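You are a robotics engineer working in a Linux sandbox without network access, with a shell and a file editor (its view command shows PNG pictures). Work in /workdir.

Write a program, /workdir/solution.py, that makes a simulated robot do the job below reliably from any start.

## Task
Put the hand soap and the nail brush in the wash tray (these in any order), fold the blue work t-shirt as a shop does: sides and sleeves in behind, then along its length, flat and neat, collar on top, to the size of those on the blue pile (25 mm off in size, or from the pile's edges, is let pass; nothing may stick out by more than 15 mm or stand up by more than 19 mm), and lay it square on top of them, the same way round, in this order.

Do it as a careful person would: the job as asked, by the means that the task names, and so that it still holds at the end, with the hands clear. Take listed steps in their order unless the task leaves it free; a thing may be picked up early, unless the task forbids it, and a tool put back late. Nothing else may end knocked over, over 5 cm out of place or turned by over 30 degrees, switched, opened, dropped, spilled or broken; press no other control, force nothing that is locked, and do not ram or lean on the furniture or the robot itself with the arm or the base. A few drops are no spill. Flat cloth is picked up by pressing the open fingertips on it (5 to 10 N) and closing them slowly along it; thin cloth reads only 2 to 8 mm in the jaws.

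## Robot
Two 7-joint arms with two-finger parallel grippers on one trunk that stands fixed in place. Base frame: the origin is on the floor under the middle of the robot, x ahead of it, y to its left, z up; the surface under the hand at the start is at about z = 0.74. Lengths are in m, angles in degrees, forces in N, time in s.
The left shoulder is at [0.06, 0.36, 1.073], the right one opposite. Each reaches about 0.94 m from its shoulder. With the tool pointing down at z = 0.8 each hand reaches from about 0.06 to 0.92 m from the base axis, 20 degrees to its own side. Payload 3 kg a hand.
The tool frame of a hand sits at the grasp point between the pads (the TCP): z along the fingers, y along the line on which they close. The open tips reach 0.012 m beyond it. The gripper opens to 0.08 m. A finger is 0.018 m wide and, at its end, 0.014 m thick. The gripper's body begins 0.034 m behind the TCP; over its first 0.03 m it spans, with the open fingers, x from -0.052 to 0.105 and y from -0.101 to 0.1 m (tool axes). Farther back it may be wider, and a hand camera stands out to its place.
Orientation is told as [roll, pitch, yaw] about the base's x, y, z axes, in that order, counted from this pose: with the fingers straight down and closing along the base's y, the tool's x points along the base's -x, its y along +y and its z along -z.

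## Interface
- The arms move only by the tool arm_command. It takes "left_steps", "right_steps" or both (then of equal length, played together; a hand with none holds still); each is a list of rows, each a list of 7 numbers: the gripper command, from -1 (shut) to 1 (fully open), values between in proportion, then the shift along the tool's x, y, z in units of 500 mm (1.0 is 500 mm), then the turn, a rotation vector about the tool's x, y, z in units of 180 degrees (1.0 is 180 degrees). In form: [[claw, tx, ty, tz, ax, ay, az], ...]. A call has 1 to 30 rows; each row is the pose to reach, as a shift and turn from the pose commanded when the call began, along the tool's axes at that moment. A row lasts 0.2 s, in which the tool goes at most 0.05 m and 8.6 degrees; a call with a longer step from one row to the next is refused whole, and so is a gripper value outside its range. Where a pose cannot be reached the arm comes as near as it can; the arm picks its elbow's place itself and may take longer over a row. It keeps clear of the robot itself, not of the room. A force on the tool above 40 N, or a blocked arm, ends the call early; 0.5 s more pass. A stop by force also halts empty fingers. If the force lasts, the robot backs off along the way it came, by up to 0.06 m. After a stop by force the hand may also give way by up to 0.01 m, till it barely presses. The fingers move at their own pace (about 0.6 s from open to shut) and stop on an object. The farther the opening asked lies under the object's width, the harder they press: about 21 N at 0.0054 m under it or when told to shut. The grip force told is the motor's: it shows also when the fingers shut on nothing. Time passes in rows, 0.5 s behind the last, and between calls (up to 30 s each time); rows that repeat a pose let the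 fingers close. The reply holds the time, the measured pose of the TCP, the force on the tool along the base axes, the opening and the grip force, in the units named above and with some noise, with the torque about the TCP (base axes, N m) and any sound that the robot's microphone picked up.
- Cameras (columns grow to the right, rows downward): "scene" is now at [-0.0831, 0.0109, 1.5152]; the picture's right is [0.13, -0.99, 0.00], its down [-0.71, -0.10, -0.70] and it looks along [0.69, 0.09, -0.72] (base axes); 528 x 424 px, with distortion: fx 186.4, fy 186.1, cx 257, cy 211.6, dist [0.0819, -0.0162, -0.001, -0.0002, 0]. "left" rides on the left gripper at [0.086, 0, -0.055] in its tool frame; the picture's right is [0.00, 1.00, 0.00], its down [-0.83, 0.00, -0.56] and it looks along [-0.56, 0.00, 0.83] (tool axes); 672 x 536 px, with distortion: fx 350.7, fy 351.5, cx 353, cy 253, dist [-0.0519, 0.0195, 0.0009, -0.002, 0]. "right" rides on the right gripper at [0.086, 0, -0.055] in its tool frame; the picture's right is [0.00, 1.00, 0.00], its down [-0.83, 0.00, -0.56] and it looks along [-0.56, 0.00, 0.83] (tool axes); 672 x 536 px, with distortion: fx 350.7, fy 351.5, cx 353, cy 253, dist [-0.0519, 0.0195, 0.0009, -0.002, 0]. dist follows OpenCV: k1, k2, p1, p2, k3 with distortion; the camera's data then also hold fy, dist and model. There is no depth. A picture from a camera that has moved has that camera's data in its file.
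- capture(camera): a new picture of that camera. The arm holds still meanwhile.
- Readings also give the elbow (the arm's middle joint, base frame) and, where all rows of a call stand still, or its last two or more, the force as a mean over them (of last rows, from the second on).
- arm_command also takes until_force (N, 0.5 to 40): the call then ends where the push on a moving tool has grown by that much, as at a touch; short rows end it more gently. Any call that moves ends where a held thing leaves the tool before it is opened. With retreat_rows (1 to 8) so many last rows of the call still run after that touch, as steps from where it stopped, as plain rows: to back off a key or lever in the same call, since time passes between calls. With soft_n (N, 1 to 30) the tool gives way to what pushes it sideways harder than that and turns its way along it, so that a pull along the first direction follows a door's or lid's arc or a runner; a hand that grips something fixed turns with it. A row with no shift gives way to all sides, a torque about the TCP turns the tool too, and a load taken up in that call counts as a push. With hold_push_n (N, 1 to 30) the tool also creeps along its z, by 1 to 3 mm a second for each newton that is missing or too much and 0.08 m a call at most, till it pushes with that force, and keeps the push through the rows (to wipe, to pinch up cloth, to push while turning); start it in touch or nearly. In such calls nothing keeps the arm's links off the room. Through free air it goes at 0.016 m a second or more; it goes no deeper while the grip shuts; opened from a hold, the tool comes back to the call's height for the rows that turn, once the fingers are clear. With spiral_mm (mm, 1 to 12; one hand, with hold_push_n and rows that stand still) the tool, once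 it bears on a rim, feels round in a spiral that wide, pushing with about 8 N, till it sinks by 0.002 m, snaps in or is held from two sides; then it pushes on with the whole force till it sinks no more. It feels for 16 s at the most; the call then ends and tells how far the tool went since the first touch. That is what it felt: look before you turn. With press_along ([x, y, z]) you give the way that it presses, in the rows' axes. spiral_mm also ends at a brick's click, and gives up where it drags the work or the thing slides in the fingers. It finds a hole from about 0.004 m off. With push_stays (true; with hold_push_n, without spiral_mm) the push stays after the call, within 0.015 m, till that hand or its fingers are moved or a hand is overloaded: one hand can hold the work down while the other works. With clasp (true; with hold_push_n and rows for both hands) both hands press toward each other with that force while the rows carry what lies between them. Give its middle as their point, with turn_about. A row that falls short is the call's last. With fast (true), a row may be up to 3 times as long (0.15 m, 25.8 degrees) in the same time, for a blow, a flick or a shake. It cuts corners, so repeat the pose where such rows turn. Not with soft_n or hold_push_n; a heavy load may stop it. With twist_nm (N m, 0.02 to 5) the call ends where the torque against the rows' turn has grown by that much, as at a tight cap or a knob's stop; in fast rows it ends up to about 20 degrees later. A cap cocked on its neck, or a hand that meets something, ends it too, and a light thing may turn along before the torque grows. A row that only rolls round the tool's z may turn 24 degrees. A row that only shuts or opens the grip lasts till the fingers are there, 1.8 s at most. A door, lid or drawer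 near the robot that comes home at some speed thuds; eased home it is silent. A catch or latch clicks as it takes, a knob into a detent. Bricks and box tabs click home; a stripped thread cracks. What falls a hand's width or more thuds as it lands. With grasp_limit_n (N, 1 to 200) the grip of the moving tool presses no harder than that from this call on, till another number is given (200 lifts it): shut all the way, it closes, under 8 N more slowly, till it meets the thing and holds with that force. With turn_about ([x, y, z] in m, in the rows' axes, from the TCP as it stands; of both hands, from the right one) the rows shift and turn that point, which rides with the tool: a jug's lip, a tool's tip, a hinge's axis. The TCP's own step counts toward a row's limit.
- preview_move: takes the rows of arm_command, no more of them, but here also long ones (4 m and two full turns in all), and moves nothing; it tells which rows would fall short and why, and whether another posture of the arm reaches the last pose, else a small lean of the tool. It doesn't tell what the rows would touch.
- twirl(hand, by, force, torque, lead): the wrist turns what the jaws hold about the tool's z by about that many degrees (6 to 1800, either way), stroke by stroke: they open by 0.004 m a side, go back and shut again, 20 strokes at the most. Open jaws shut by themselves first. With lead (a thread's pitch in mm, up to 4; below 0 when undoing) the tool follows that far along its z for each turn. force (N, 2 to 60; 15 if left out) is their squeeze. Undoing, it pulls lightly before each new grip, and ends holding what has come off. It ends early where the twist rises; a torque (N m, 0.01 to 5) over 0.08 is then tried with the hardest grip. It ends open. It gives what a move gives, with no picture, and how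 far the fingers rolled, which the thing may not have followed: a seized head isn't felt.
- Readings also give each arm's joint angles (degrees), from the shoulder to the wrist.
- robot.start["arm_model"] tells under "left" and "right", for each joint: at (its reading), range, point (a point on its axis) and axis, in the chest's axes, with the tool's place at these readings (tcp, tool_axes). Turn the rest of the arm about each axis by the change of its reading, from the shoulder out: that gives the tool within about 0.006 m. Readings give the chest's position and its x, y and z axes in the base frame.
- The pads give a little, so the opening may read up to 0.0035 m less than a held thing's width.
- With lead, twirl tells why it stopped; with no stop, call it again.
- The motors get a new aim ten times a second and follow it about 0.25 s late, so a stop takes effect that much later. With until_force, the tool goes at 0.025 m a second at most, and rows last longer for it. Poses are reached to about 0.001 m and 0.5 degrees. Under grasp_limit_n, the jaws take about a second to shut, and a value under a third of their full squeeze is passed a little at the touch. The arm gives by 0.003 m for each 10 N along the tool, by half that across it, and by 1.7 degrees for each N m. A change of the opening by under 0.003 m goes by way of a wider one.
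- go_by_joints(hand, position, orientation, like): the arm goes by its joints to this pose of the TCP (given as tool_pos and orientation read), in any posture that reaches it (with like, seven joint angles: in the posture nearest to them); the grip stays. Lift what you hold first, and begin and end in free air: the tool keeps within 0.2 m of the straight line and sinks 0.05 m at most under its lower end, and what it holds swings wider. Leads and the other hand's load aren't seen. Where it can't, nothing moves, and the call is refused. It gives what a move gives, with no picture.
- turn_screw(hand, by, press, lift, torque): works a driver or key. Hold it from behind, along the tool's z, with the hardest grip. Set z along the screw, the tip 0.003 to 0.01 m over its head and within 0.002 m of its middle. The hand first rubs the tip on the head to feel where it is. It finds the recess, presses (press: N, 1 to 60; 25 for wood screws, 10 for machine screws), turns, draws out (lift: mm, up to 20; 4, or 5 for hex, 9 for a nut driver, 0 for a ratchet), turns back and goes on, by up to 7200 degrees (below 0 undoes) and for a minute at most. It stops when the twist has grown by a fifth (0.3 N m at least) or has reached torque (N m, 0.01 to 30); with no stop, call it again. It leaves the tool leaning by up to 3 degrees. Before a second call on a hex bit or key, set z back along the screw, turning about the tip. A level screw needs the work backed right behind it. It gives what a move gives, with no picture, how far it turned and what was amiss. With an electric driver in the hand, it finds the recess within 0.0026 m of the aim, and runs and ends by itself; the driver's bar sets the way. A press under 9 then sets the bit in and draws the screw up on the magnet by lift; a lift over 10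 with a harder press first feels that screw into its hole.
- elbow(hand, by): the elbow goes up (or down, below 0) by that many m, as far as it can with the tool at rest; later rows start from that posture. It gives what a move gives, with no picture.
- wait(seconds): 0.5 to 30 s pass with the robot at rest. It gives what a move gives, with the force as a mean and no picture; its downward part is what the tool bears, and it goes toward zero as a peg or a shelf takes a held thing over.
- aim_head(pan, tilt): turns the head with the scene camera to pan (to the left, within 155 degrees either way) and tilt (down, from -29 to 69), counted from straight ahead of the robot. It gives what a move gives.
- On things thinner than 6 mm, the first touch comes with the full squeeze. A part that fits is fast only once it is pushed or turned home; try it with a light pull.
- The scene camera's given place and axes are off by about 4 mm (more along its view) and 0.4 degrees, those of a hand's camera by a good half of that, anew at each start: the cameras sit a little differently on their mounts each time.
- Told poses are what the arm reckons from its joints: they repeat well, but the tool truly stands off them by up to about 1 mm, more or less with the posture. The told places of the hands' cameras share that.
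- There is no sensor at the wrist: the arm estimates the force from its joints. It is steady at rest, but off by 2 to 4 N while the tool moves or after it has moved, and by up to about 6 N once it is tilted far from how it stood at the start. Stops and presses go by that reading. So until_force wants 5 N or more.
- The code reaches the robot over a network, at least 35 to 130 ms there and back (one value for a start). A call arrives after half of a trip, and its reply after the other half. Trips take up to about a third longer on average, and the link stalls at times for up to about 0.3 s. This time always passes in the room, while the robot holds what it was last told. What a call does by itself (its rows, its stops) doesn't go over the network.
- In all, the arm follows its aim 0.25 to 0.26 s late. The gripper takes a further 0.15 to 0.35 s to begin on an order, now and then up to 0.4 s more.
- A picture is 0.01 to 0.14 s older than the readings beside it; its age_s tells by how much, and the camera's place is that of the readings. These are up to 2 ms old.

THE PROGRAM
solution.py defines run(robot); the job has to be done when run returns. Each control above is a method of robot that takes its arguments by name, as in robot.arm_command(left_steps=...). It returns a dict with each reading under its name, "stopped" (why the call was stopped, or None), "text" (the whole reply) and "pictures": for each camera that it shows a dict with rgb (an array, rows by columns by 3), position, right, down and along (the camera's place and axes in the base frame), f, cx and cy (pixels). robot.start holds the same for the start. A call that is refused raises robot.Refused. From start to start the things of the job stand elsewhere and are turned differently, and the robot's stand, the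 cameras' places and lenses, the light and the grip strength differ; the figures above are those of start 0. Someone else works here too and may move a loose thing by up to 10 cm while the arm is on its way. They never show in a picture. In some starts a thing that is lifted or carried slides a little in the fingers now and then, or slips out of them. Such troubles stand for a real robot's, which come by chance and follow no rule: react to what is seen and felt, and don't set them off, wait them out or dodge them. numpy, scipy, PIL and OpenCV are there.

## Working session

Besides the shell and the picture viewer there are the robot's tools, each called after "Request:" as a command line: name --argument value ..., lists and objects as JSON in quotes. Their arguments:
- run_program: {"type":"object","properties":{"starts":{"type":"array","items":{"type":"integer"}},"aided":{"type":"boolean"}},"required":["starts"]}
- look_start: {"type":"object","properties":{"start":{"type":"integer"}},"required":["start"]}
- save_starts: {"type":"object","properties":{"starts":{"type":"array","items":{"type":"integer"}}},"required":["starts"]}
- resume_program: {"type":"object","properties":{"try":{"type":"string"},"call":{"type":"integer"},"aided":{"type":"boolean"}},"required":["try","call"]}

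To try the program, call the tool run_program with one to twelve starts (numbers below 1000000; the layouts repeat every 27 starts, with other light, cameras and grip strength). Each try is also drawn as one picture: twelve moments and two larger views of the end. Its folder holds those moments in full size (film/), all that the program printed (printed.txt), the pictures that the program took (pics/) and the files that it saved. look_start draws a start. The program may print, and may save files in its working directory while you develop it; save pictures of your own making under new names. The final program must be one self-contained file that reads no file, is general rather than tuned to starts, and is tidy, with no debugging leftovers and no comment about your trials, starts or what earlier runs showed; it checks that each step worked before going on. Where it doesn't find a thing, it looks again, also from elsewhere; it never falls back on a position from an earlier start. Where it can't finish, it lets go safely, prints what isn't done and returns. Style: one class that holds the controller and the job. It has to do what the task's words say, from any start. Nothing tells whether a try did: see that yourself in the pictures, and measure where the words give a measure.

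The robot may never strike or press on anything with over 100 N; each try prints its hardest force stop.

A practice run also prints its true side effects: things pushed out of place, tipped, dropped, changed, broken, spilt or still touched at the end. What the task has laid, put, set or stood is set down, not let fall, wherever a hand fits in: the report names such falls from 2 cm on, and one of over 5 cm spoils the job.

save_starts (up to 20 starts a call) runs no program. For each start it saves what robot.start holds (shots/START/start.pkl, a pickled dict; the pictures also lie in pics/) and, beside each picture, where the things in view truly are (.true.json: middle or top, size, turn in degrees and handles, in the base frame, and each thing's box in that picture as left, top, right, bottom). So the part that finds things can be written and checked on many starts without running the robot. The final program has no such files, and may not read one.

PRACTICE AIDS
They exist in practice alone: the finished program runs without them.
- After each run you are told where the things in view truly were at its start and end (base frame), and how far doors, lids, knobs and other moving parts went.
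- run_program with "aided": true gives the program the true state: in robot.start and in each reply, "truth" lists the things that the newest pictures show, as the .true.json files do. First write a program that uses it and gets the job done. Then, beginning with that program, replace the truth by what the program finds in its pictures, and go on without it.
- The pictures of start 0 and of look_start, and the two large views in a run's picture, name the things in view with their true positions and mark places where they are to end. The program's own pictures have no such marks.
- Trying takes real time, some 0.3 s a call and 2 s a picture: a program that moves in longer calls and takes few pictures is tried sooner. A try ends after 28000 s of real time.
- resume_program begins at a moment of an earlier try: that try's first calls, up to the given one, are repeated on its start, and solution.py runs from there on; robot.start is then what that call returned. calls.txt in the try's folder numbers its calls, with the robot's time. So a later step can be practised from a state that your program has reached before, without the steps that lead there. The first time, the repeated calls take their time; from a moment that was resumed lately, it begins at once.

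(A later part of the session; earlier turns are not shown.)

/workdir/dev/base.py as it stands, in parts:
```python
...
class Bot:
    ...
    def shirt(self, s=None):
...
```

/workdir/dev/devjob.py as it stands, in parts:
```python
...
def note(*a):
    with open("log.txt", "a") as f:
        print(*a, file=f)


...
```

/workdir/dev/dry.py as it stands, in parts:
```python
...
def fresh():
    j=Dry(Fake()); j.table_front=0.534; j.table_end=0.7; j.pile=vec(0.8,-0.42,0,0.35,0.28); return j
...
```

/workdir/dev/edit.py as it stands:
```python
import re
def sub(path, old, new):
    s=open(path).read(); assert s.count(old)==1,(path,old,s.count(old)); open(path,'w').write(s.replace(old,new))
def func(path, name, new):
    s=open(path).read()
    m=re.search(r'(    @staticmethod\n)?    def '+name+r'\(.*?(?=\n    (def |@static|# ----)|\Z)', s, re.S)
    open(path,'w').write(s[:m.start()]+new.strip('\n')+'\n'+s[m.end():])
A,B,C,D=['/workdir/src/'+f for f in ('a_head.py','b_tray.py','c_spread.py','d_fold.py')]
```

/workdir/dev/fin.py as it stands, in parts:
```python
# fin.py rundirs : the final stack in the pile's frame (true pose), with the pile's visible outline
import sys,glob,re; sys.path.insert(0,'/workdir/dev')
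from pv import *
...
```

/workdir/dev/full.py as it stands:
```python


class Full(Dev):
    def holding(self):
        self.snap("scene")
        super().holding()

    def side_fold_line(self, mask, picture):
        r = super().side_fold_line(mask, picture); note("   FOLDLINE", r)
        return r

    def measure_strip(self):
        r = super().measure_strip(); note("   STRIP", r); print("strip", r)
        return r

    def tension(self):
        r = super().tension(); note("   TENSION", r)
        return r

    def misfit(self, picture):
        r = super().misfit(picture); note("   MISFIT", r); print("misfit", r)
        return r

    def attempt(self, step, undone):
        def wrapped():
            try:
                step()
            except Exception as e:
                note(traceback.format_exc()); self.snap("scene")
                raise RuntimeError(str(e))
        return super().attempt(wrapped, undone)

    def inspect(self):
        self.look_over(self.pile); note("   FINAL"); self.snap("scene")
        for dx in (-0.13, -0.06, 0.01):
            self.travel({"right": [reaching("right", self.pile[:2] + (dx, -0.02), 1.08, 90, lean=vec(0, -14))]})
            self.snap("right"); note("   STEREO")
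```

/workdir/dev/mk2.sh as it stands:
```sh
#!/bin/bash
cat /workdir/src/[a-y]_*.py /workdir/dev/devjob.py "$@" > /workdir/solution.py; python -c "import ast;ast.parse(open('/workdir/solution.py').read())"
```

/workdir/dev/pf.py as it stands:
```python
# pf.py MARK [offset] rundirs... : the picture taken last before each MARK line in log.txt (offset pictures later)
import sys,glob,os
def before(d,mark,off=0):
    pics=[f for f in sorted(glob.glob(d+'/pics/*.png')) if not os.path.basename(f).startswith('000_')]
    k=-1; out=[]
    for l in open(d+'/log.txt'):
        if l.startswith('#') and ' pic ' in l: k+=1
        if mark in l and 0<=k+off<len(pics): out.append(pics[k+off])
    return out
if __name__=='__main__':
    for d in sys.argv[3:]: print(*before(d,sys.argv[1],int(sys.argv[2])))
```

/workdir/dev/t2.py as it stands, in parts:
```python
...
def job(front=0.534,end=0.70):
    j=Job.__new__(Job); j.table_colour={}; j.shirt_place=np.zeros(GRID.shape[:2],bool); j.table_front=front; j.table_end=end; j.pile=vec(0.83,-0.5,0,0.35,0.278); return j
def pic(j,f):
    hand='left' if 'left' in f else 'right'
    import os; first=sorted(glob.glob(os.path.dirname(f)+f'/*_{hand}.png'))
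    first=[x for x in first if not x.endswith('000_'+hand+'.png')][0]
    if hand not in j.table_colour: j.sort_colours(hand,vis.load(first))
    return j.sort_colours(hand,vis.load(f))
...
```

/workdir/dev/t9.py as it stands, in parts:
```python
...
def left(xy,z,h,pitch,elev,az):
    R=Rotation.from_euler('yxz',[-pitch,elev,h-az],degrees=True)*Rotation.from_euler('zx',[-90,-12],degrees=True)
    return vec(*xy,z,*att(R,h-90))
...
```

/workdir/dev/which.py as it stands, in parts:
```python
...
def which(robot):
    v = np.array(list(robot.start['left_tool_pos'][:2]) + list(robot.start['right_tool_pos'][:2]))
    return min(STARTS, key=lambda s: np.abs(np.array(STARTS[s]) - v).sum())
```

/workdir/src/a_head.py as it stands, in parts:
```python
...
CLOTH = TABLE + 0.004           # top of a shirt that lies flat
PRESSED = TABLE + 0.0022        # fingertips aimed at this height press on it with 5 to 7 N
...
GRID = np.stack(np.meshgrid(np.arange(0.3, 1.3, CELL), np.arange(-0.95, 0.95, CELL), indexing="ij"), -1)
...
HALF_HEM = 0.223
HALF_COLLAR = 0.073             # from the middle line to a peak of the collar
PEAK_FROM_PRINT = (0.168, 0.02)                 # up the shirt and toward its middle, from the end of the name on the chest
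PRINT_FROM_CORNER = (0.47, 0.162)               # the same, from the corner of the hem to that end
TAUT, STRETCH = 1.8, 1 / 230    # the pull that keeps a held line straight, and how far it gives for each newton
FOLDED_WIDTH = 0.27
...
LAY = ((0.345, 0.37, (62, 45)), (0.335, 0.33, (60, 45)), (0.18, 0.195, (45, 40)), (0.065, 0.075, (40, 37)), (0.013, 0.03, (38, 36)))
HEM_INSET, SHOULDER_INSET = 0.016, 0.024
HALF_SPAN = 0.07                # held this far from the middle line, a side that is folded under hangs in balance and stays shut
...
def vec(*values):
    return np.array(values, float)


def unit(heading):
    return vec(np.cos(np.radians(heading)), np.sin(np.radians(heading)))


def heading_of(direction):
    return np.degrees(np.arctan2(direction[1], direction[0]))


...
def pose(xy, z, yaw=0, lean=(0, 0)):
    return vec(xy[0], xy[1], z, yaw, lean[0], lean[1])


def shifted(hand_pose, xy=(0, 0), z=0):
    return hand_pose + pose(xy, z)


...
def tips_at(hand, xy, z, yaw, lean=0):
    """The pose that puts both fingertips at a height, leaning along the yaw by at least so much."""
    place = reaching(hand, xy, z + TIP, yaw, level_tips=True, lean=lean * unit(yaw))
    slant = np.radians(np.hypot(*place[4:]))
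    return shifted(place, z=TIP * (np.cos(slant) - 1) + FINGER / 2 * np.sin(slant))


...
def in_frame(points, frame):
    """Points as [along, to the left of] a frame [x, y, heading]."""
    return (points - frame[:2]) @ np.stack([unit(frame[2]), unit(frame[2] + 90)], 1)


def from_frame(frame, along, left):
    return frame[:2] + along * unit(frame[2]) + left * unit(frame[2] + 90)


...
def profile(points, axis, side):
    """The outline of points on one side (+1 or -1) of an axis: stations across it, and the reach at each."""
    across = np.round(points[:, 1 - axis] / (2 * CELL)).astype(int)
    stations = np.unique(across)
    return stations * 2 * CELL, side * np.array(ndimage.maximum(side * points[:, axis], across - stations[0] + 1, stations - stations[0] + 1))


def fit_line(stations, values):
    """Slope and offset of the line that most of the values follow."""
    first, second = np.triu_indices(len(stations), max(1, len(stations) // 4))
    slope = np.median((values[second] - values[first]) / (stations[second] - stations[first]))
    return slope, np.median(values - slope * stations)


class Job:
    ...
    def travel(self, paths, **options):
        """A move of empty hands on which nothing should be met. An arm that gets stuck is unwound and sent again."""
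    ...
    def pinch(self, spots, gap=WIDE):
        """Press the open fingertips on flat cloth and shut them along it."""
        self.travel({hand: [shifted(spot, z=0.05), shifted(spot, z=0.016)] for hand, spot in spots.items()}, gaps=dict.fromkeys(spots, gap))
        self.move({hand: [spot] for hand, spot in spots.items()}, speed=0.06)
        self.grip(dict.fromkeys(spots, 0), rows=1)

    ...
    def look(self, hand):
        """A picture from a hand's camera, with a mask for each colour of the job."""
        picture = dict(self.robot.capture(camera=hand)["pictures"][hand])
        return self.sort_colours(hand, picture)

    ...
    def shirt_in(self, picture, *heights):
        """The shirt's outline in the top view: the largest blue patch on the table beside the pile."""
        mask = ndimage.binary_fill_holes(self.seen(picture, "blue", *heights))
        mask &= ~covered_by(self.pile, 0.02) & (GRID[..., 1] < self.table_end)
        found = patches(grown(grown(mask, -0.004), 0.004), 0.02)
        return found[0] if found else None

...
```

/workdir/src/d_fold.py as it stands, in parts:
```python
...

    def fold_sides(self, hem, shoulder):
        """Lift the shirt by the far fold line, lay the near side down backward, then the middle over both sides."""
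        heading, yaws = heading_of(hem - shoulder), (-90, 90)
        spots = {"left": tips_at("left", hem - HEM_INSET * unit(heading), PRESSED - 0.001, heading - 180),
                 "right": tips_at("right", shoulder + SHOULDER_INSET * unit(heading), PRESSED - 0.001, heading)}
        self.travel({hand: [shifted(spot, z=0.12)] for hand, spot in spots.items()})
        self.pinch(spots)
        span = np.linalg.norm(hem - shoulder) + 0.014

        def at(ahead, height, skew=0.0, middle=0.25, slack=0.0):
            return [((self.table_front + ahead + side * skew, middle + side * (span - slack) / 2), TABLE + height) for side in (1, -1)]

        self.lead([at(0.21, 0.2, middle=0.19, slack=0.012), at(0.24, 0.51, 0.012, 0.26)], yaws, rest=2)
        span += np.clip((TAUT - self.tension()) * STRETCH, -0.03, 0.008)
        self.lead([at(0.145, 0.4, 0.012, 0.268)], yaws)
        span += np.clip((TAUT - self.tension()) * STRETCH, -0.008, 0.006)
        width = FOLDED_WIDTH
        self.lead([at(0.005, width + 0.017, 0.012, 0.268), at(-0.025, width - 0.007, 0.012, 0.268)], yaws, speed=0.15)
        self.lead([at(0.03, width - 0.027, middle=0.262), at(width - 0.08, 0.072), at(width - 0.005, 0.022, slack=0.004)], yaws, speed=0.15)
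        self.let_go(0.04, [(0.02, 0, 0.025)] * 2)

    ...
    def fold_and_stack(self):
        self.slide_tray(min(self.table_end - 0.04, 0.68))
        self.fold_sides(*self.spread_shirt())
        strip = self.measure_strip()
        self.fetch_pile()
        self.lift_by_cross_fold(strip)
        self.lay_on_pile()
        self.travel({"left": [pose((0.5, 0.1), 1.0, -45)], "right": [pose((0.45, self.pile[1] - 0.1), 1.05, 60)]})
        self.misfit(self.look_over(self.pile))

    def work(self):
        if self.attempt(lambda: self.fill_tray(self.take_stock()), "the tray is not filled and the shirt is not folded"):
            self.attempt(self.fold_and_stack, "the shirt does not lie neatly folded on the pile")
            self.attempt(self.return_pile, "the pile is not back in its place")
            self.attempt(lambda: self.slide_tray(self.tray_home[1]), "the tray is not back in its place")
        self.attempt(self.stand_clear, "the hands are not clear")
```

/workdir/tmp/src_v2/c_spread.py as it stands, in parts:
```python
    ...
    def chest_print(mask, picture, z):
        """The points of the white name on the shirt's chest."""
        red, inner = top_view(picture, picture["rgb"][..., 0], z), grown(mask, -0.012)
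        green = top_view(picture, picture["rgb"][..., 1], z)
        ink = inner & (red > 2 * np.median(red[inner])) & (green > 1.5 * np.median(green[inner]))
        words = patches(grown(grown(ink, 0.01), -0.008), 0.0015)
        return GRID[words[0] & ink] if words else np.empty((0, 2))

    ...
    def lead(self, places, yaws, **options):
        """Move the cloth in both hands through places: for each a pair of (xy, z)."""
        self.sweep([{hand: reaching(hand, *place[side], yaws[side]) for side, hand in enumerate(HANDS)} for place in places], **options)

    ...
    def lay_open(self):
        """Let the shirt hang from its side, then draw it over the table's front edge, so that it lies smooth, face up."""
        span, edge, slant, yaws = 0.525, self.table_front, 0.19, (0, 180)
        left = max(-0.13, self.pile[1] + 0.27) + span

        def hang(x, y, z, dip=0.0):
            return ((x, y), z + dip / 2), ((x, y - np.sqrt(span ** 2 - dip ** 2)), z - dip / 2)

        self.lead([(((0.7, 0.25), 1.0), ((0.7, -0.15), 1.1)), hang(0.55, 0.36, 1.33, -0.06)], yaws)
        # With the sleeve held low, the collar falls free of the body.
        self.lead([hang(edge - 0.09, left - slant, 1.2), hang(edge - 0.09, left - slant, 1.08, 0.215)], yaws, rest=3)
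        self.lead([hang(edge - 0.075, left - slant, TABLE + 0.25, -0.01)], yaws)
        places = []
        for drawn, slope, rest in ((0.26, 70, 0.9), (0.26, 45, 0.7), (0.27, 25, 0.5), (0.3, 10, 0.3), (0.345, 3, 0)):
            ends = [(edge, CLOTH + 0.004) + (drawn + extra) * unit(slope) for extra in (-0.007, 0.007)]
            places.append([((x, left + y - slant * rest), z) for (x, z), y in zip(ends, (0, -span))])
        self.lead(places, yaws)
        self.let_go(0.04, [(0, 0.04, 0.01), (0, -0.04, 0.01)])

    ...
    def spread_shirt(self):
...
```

View /workdir/tmp/a.png

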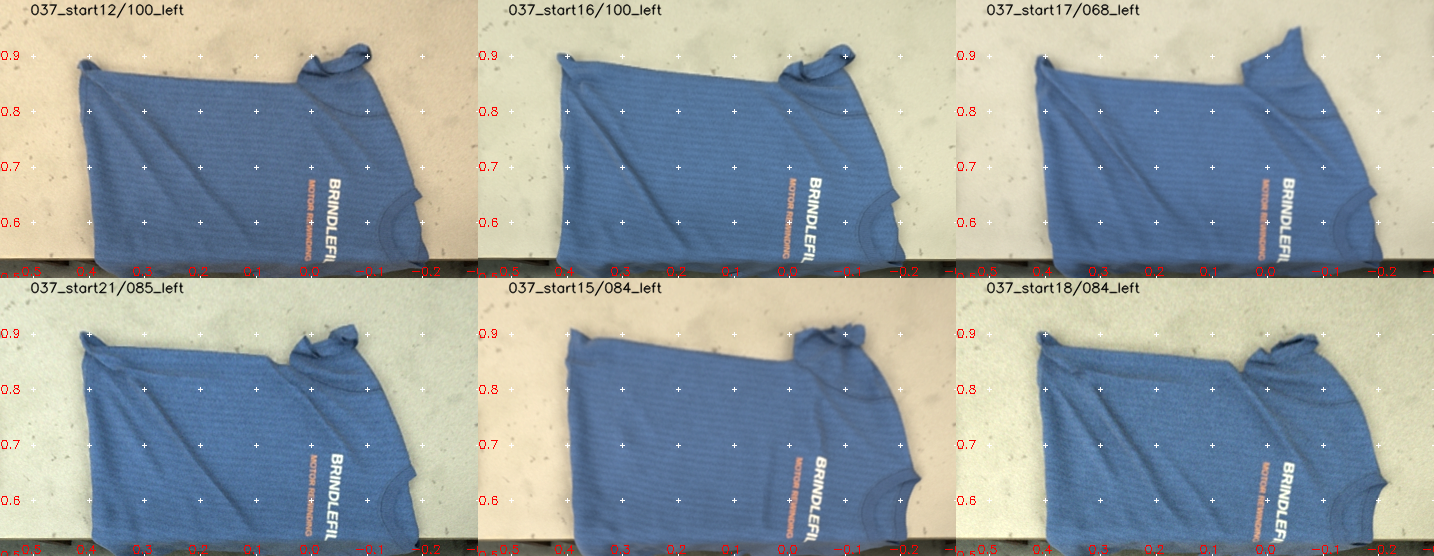

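```bash
cd /workdir; cat > dev/hang.py <<'EOF'
# hang.py offsets rundirs : scene pictures around the lay on the pile
import sys,cv2,numpy as np; sys.path.insert(0,'/workdir/dev')
from pf import before
offs=list(map(int,sys.argv[1].split(','))); rows=[]
for d in sys.argv[2:]:
    r=[]
    for o in offs:
        f=before(d,'MISFIT',o)[0]; im=cv2.imread(f)[40:260,210:430]
        im=cv2.resize(im,None,fx=1.8,fy=1.8,interpolation=cv2.INTER_CUBIC); cv2.putText(im,d[9:]+f[-14:-4],(3,12),0,0.45,(0,255,255),1); r.append(im)
    rows.append(np.vstack(r))
cv2.imwrite('/workdir/tmp/a.png',np.hstack(rows))
EOF
python dev/hang.py -3,-2,-1 runs/037_start{15,17,18,19}; grep -h "WAY" runs/037_start{15,17,18,19}/log.txt | tail -8 | cut -c1-200
```

```text
   WAY [ 0.612 -0.349 35.933  0.346  0.274] [  0.715  -0.185   1.149 -63.012  57.006  20.91 ] [  0.799  -0.302   1.149 139.926  28.382  56.044]
   WAY [ 0.612 -0.349 35.933  0.346  0.274] [  0.715  -0.185   1.149 -63.012  57.006  20.91 ] [  0.799  -0.302   1.149 139.926  28.382  56.044]
   WAY [ 0.619 -0.33  34.832  0.344  0.273] [  0.727  -0.172   1.149 -62.396  58.385  22.759] [  0.805  -0.283   1.149 134.895  19.421  45.815]
   WAY [ 0.619 -0.33  34.832  0.344  0.273] [  0.727  -0.172   1.149 -62.396  58.385  22.759] [  0.805  -0.283   1.149 134.895  19.421  45.815]
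   WAY [ 0.62  -0.347 35.81   0.348  0.276] [  0.721  -0.182   1.149 -65.135  57.742  18.784] [  0.808  -0.302   1.149 139.803  28.503  55.983]
   WAY [ 0.62  -0.347 35.81   0.348  0.276] [  0.721  -0.182   1.149 -65.135  57.742  18.784] [  0.808  -0.302   1.149 139.803  28.503  55.983]
   WAY [ 0.615 -0.345 35.267  0.343  0.272] [  0.72   -0.183   1.149 -63.678  57.245  20.246] [  0.803  -0.301   1.149 139.26   29.032  55.71 ]
   WAY [ 0.615 -0.345 35.267  0.343  0.272] [  0.72   -0.183   1.149 -63.678  57.245  20.246] [  0.803  -0.301   1.149 139.26   29.032  55.71 ]
```

View /workdir/tmp/a.png

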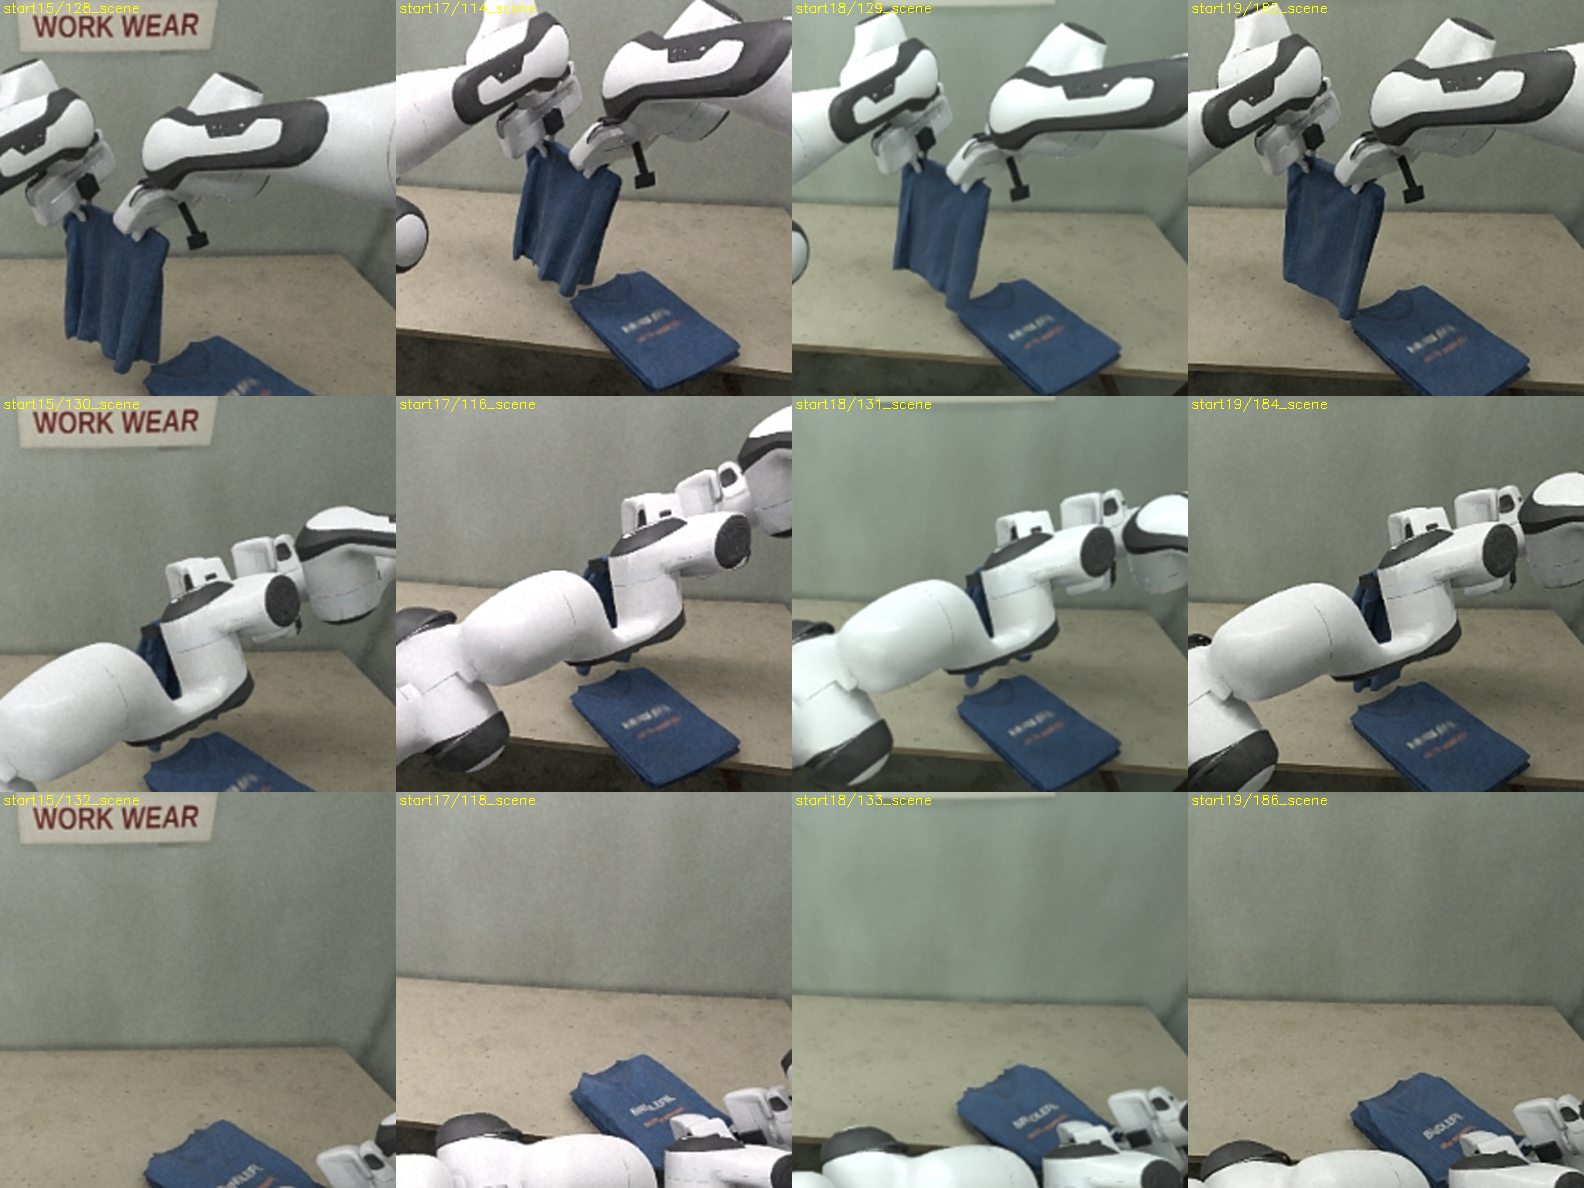

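```bash
cd /workdir; cat > dev/tk.py <<'EOF'
# tk.py MARK rundirs : tuck measures
import sys; sys.path.insert(0,'/workdir/dev')
from t2 import *
from pf import before
def meas(j,p):
    mask=j.shirt_in(p,CLOTH); mask = mask & (GRID[..., 0] > j.table_front + 0.005)
    points, name = GRID[mask], j.chest_print(mask, p, CLOTH)
    (ys, far), (xs, left) = profile(points, 0, 1), profile(points, 1, 1)
    seam = (ys < ys[-1] - 0.08) & (ys > ys[-1] - 0.3)
    hem = xs < np.median(far[ys > ys[-1] - 0.3]) - 0.04
    if min(seam.sum(), hem.sum(), len(name)) < 30: return 'no name'
    (seam_slope, seam_x), (hem_slope, hem_y) = fit_line(ys[seam], far[seam]), fit_line(xs[hem], left[hem])
    y = (hem_y + hem_slope * seam_x) / (1 - hem_slope * seam_slope)
    corner = vec(seam_x + seam_slope * y, y, heading_of((-seam_slope, -1)))
    name, (inward, up) = in_frame(name, corner) * (1, -1), profile(in_frame(points, corner) * (1, -1), 0, 1)
    name_end = vec(np.median(name[name[:, 1] < name[:, 1].min() + 0.05, 0]), np.percentile(name[:, 1], 0.5))
    peak = name_end + vec(*PEAK_FROM_PRINT)
    across = peak[1] - FOLDED_WIDTH / 2 + HALF_COLLAR
    return 'slopes',vec(seam_slope,hem_slope),'name',name_end,'peak',round(up[np.abs(inward - peak[1]) < 0.02].max(initial=0)-name_end[0],3),'sh',round(np.interp(across,inward,up)-name_end[0],3),round(np.interp(across,inward,up),3)
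if __name__=='__main__':
  for d in sys.argv[2:]:
    for f in before(d,sys.argv[1]):
        j=job(); print(f[5:-9],*meas(j,pic(j,f)))
EOF
python dev/tk.py FOLDLINE runs/037_start{12,16,20,13,17,21,25,14,18,22,15,19}
```

```text
037_start12/pics/100 slopes [0.065 0.105] name [0.474 0.163] peak 0.153 sh 0.125 0.599
037_start16/pics/100 slopes [0.128 0.   ] name [0.48  0.155] peak 0.149 sh 0.121 0.601
037_start20/pics/100 slopes [ 0.118 -0.075] name [0.474 0.163] peak 0.14 sh 0.109 0.583
037_start13/pics/084 slopes [ 0.107 -0.094] name [0.467 0.163] peak 0.141 sh 0.112 0.579
037_start17/pics/068 slopes [0.081 0.091] name [0.47  0.154] peak 0.154 sh 0.126 0.596
037_start21/pics/085 slopes [0.063 0.061] name [0.468 0.168] peak 0.142 sh 0.112 0.581
037_start25/pics/068 slopes [0.161 0.052] name [0.499 0.159] peak 0.115 sh 0.09 0.59
037_start25/pics/089 slopes [ 0.089 -0.021] name [0.485 0.162] peak 0.155 sh 0.123 0.608
037_start14/pics/084 slopes [0.119 0.11 ] name [0.487 0.16 ] peak 0.149 sh 0.122 0.61
037_start18/pics/084 slopes [0.088 0.06 ] name [0.469 0.172] peak 0.174 sh 0.148 0.616
037_start22/pics/094 slopes [0.086 0.037] name [0.471 0.164] peak 0.153 sh 0.125 0.596
037_start15/pics/084 slopes [0.146 0.043] name [0.488 0.156] peak 0.178 sh 0.149 0.637
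037_start19/pics/101 slopes [ 0.036 -0.082] name [0.465 0.189] peak 0.125 sh 0.102 0.566
037_start19/pics/121 slopes [0.021 0.   ] name [0.472 0.176] peak 0.125 sh 0.096 0.568
037_start19/pics/140 slopes [0.107 0.   ] name [0.475 0.178] peak 0.157 sh 0.127 0.602
```

```bash
cd /workdir; cp -r src tmp/src_v3; cat > tmp/e.py <<'EOF'
import sys; sys.path.insert(0,'dev')
from edit import *
sub(A,'''PEAK_FROM_PRINT = (0.168, 0.02)                 # up the shirt and toward its middle, from the end of the name on the chest
PRINT_FROM_CORNER = (0.47, 0.162)               # the same, from the corner of the hem to that end
''','''PRINT_FROM_CORNER = (0.47, 0.162)               # up the shirt and toward its middle, from the hem's corner to the end of the name on the chest
HALF_PRINT = 0.093
SHOULDER_FROM_PRINT = 0.149     # up the shirt from there, on the line of the side fold
''')
sub(A,'HALF_COLLAR = 0.073             # from the middle line to a peak of the collar\n','')
sub(A,'HEM_INSET, SHOULDER_INSET','''# Drawing the shirt onto the table: the hands' distance from its front edge, at what slope, and their shifts to the left.
DRAW = ((0.26, 70, -0.171, -0.171), (0.26, 45, -0.133, -0.133), (0.27, 25, -0.095, -0.095), (0.3, 10, -0.057, -0.057), (0.345, 3, 0, 0))
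HEM_INSET, SHOULDER_INSET''')
sub(C,'''        for drawn, slope, rest in ((0.26, 70, 0.9), (0.26, 45, 0.7), (0.27, 25, 0.5), (0.3, 10, 0.3), (0.345, 3, 0)):
            ends = [(edge, CLOTH + 0.004) + (drawn + extra) * unit(slope) for extra in (-0.007, 0.007)]
            places.append([((x, left + y - slant * rest), z) for (x, z), y in zip(ends, (0, -span))])
''','''        for drawn, slope, *shifts in DRAW:
            ends = [(edge, CLOTH + 0.004) + (drawn + extra) * unit(slope) for extra in (-0.007, 0.007)]
            places.append([((x, y + shift), z) for (x, z), y, shift in zip(ends, (left, left - span), shifts)])
''')
func(C,'side_fold_line','''
    def shoulder_point(self, mask, picture, frame):
        """Where the far side's fold line meets the shoulder, and how much is tucked under there; the frame heads up the shirt."""
        name = in_frame(self.chest_print(mask, picture, CLOTH), frame)
        if len(name) < 30:
            return None, np.inf
        end = np.percentile(name[:, 1], 99.5)
        line = end - HALF_PRINT + FOLDED_WIDTH / 2
        top = np.interp(line, *profile(in_frame(GRID[mask], frame), 0, 1))
        return from_frame(frame, top, line), np.median(name[name[:, 1] > end - 0.05, 0]) + SHOULDER_FROM_PRINT - top

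    def side_fold_line(self, mask, picture):
        """The ends, at hem and shoulder, of the line on which the far side folds in, and the shoulder's tuck; None unless the shirt lies open, face up."""
        mask = mask & (GRID[..., 0] > self.table_front + 0.005)
        (ys, far), (xs, left) = profile(GRID[mask], 0, 1), profile(GRID[mask], 1, 1)
        seam = (ys < ys[-1] - 0.08) & (ys > ys[-1] - 0.3)
        hem = xs < np.median(far[ys > ys[-1] - 0.3]) - 0.04
        if min(seam.sum(), hem.sum()) < 30:
            return None
        (seam_slope, seam_x), (hem_slope, hem_y) = fit_line(ys[seam], far[seam]), fit_line(xs[hem], left[hem])
        y = (hem_y + hem_slope * seam_x) / (1 - hem_slope * seam_slope)
        corner = vec(seam_x + seam_slope * y, y, heading_of((-seam_slope, -1)))     # heading up the side seam
        shoulder, tucked = self.shoulder_point(mask, picture, corner)
        if tucked > 0.065 or abs(seam_slope + hem_slope) > 0.4 or np.abs(in_frame(shoulder, corner) + (tucked, 0) - SHOULDER_FROM_CORNER).max() > 0.04:
            return None
        return corner[:2] + (HALF_HEM - FOLDED_WIDTH / 2) * unit(heading_of((-1, -hem_slope))), shoulder, tucked
''')
sub(A,'''PRINT_FROM_CORNER = (0.47, 0.162)               # up the shirt and toward its middle, from the hem's corner to the end of the name on the chest
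HALF_PRINT = 0.093
SHOULDER_FROM_PRINT = 0.149     # up the shirt from there, on the line of the side fold
''','''HALF_PRINT = 0.093              # from the middle line to the end of the name on the chest
SHOULDER_FROM_PRINT = 0.149     # up the shirt from the name to the shoulder, on the line of the side fold
SHOULDER_FROM_CORNER = (0.623, -0.122)          # that point from the hem's corner: up the side seam, and outward
''')
sub(D,'''    def fold_sides(self, hem, shoulder):
        """Lift the shirt by the far fold line, lay the near side down backward, then the middle over both sides."""
        heading, yaws = heading_of(hem - shoulder), (-90, 90)
        spots = {"left": tips_at("left", hem - HEM_INSET * unit(heading), PRESSED - 0.001, heading - 180),
                 "right": tips_at("right", shoulder + SHOULDER_INSET * unit(heading), PRESSED - 0.001, heading)}
        self.travel({hand: [shifted(spot, z=0.12)] for hand, spot in spots.items()})
        self.pinch(spots)
        span = np.linalg.norm(hem - shoulder) + 0.014
''','''    def take_fold_line(self, hem, shoulder, tucked):
        """Pinch the far fold line at the hem, pull on it till the shoulder has rolled out, and pinch that. Tells its length."""
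        heading = heading_of(hem - shoulder)
        spot = tips_at("left", hem - HEM_INSET * unit(heading), PRESSED - 0.001, heading - 180)
        self.travel({"left": [shifted(spot, z=0.12)], "right": [pose((0.55, shoulder[1] + 0.05), 1.2)]})
        self.pinch({"left": spot})
        for _ in range(2):
            pull = min(2 * tucked + 0.025, 0.54 - hem[1])
            if tucked < 0.011 or pull < 0.02:
                break
            hem = hem + pull * unit(heading)
            self.travel({"left": [tips_at("left", hem - HEM_INSET * unit(heading), CLOTH + 0.008, heading - 180)]}, speed=0.12)
            picture = self.look("right")
            shoulder, tucked = self.shoulder_point(self.shirt_in(picture, CLOTH), picture, vec(*hem, heading - 180))
            if shoulder is None:
                raise RuntimeError("the shoulder is not to be seen")
        spot = tips_at("right", shoulder + SHOULDER_INSET * unit(heading), PRESSED - 0.001, heading)
        self.travel({"right": [shifted(spot, z=0.12)]})
        self.pinch({"right": spot})
        return np.linalg.norm(hem - shoulder)

    def fold_sides(self, length):
        """Lift the shirt by the far fold line, lay the near side down backward, then the middle over both sides."""
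        span, yaws = length + 0.014, (-90, 90)
''')
sub(D,'self.fold_sides(*self.spread_shirt())','self.fold_sides(self.take_fold_line(*self.spread_shirt()))')
sub(D,'''        self.lead([at(0.21, 0.2, middle=0.19, slack=0.012), at(0.24, 0.51, 0.012, 0.26)], yaws, rest=2)
''','''        middle = (self.aim["left"][1] + self.aim["right"][1]) / 2
        self.lead([at(0.21, 0.2, middle=(middle + 0.25) / 2, slack=0.012), at(0.24, 0.51, 0.012, 0.26)], yaws, rest=2)
''')
EOF
python tmp/e.py
cat > dev/r18.py <<'EOF'


class V(Full):
    def unwind(self, hand, position):
        q = self.state[hand + "_joint angles"]; super().unwind(hand, position); self.calls += 1
        note(f"#{self.calls} UNWIND", hand, q, "->", self.state[hand + "_joint angles"])
    def shoulder_point(self, mask, picture, frame):
        r = super().shoulder_point(mask, picture, frame); note("   TUCK", r); print("tuck", round(r[1], 3), end=" "); return r
    def return_pile(self):
        self.inspect()
    def slide_tray(self, y):
        if y > 0.5: super().slide_tray(y)
    def stand_clear(self): pass


def run(robot):
    global DRAW, HALF_SPAN, LAY
    j = V(robot); n = which(robot)
    low = ((0.26, 70, -0.171, -0.171), (0.26, 45, -0.14, -0.14), (0.26, 20, -0.105, -0.105), (0.27, 4, -0.07, -0.07))
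    DRAW = (DRAW, (*low, (0.345, 3, 0.05, 0.05)), (*low, (0.345, 3, 0.05, 0.1)), (*DRAW, (0.35, 3, 0.07, 0.07)))[n % 4]
    HALF_SPAN, top = ((0.07, (62, 45)), (0.077, (62, 45)), (0.074, (60, 54)))[n % 3]
    LAY = ((0.345, 0.37, top), (0.335, 0.33, (60, top[1])), *LAY[2:])
    note("VARIANT", n % 4, HALF_SPAN, top); print("variant", n % 4, HALF_SPAN, top)
    j.work()
EOF
dev/mk2.sh dev/which.py dev/full.py dev/r18.py
cat > tmp/t.py <<'EOF'
import sys; sys.path.insert(0,'/workdir/dev')
import dry,t2
from dry import *
from pf import before
for s in (12,13,25,15,19):
    for f in before(f'runs/037_start{s}','FOLDLINE'):
        j=job(); p=pic(j,f); print(s, j.side_fold_line(j.shirt_in(p,CLOTH),p))
low = ((0.26, 70, -0.171, -0.171), (0.26, 45, -0.14, -0.14), (0.26, 20, -0.105, -0.105), (0.27, 4, -0.07, -0.07))
for D in (DRAW, (*low, (0.345, 3, 0.05, 0.05)), (*low, (0.345, 3, 0.05, 0.1)), (*DRAW, (0.35, 3, 0.07, 0.07))):
    t2.DRAW=D
    j=fresh(); j.aim={'left':pose((0.74,0.15),0.76),'right':pose((0.77,-0.15),0.89,180)}
    j.lay_open(); print(j.aim)
j.aim={'left':pose((0.55,0.15),1.25),'right':pose((0.55,-0.5),1.25)}
j.look=lambda h:None; j.shirt_in=lambda *a:None; j.shoulder_point=lambda *a:(vec(0.74,-0.1),0.0)
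j.fold_sides(j.take_fold_line(vec(0.79,0.44),vec(0.72,-0.13),0.03))
EOF
python tmp/t.py; grep -h FOLDLINE runs/037_start{12,13}/log.txt
```

```text
12 (array([0.784, 0.41 ]), array([ 0.712, -0.17 ]), np.float64(0.02428743468653205))
13 (array([0.814, 0.393]), array([ 0.72 , -0.178]), np.float64(0.03725602824818708))
25 (array([0.829, 0.403]), array([ 0.709, -0.156]), np.float64(0.05861004821225946))
25 (array([0.796, 0.421]), array([ 0.711, -0.176]), np.float64(0.026320711177563072))
15 (array([0.814, 0.398]), array([ 0.697, -0.212]), np.float64(-7.554533554443577e-05))
19 (array([0.81 , 0.404]), array([ 0.73 , -0.164]), np.float64(0.04718102373761157))
19 (array([0.776, 0.408]), array([ 0.718, -0.157]), np.float64(0.05292135766291284))
19 (array([0.807, 0.402]), array([ 0.696, -0.182]), np.float64(0.021720726492168607))
{'left': array([0.872, 0.435, 0.856, 0.   , 7.993, 0.345]), 'right': array([  0.886,  -0.17 ,   0.856, 180.   ,  23.119,   6.441])}
{'left': array([0.872, 0.485, 0.856, 0.   , 7.956, 0.833]), 'right': array([  0.886,  -0.12 ,   0.856, 180.   ,  32.198,  10.921])}
{'left': array([0.872, 0.485, 0.856, 0.   , 7.956, 0.833]), 'right': array([  0.886,  -0.07 ,   0.856, 180.   ,  87.284,  34.892])}
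['lay_open'] right step 0.045 turn 7.5 spare 0.001 [  0.891  -0.06    0.767 180.     88.409  31.935]
{'left': array([ 0.877,  0.505,  0.856,  0.   , 11.902,  1.531]), 'right': array([  0.891,  -0.1  ,   0.857, 180.   ,  88.409,  31.935])}
['fold_sides', 'let_go'] right step 0.033 turn 0.0 spare -0.001 [ 0.819 -0.076  0.852 90.     1.867  0.718]
   FOLDLINE (array([0.784, 0.41 ]), array([ 0.712, -0.17 ]))
   FOLDLINE (array([0.809, 0.393]), array([ 0.714, -0.179]))
```

```bash
cd /workdir; python - <<'EOF'
import sys; sys.path.insert(0,'dev')
from edit import *
new='(DRAW, (*low, (0.338, 3, 0.05, 0.04)), (*low, (0.325, 3, 0.04, 0.075)), (*DRAW[:4], (0.335, 3, 0, 0), (0.336, 3, 0.055, 0.05)))'
old='(DRAW, (*low, (0.345, 3, 0.05, 0.05)), (*low, (0.345, 3, 0.05, 0.1)), (*DRAW, (0.35, 3, 0.07, 0.07)))'
sub('dev/r18.py',old,new); sub('tmp/t.py',old,new)
EOF
python tmp/t.py | tail -6; dev/mk2.sh dev/which.py dev/full.py dev/r18.py
```

```text
19 (array([0.807, 0.402]), array([ 0.696, -0.182]), np.float64(0.021720726492168607))
{'left': array([0.872, 0.435, 0.856, 0.   , 7.993, 0.345]), 'right': array([  0.886,  -0.17 ,   0.856, 180.   ,  23.119,   6.441])}
{'left': array([0.865, 0.485, 0.855, 0.   , 5.967, 0.63 ]), 'right': array([  0.879,  -0.13 ,   0.856, 180.   ,  26.591,   8.771])}
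{'left': array([0.852, 0.475, 0.855, 0.   , 1.991, 0.189]), 'right': array([  0.866,  -0.095,   0.855, 180.   ,  26.186,   9.915])}
{'left': array([0.863, 0.49 , 0.855, 0.   , 5.963, 0.669]), 'right': array([  0.877,  -0.12 ,   0.856, 180.   ,  26.486,   9.082])}
['fold_sides', 'let_go'] right step 0.033 turn 0.0 spare -0.001 [ 0.819 -0.076  0.852 90.     1.867  0.718]
```

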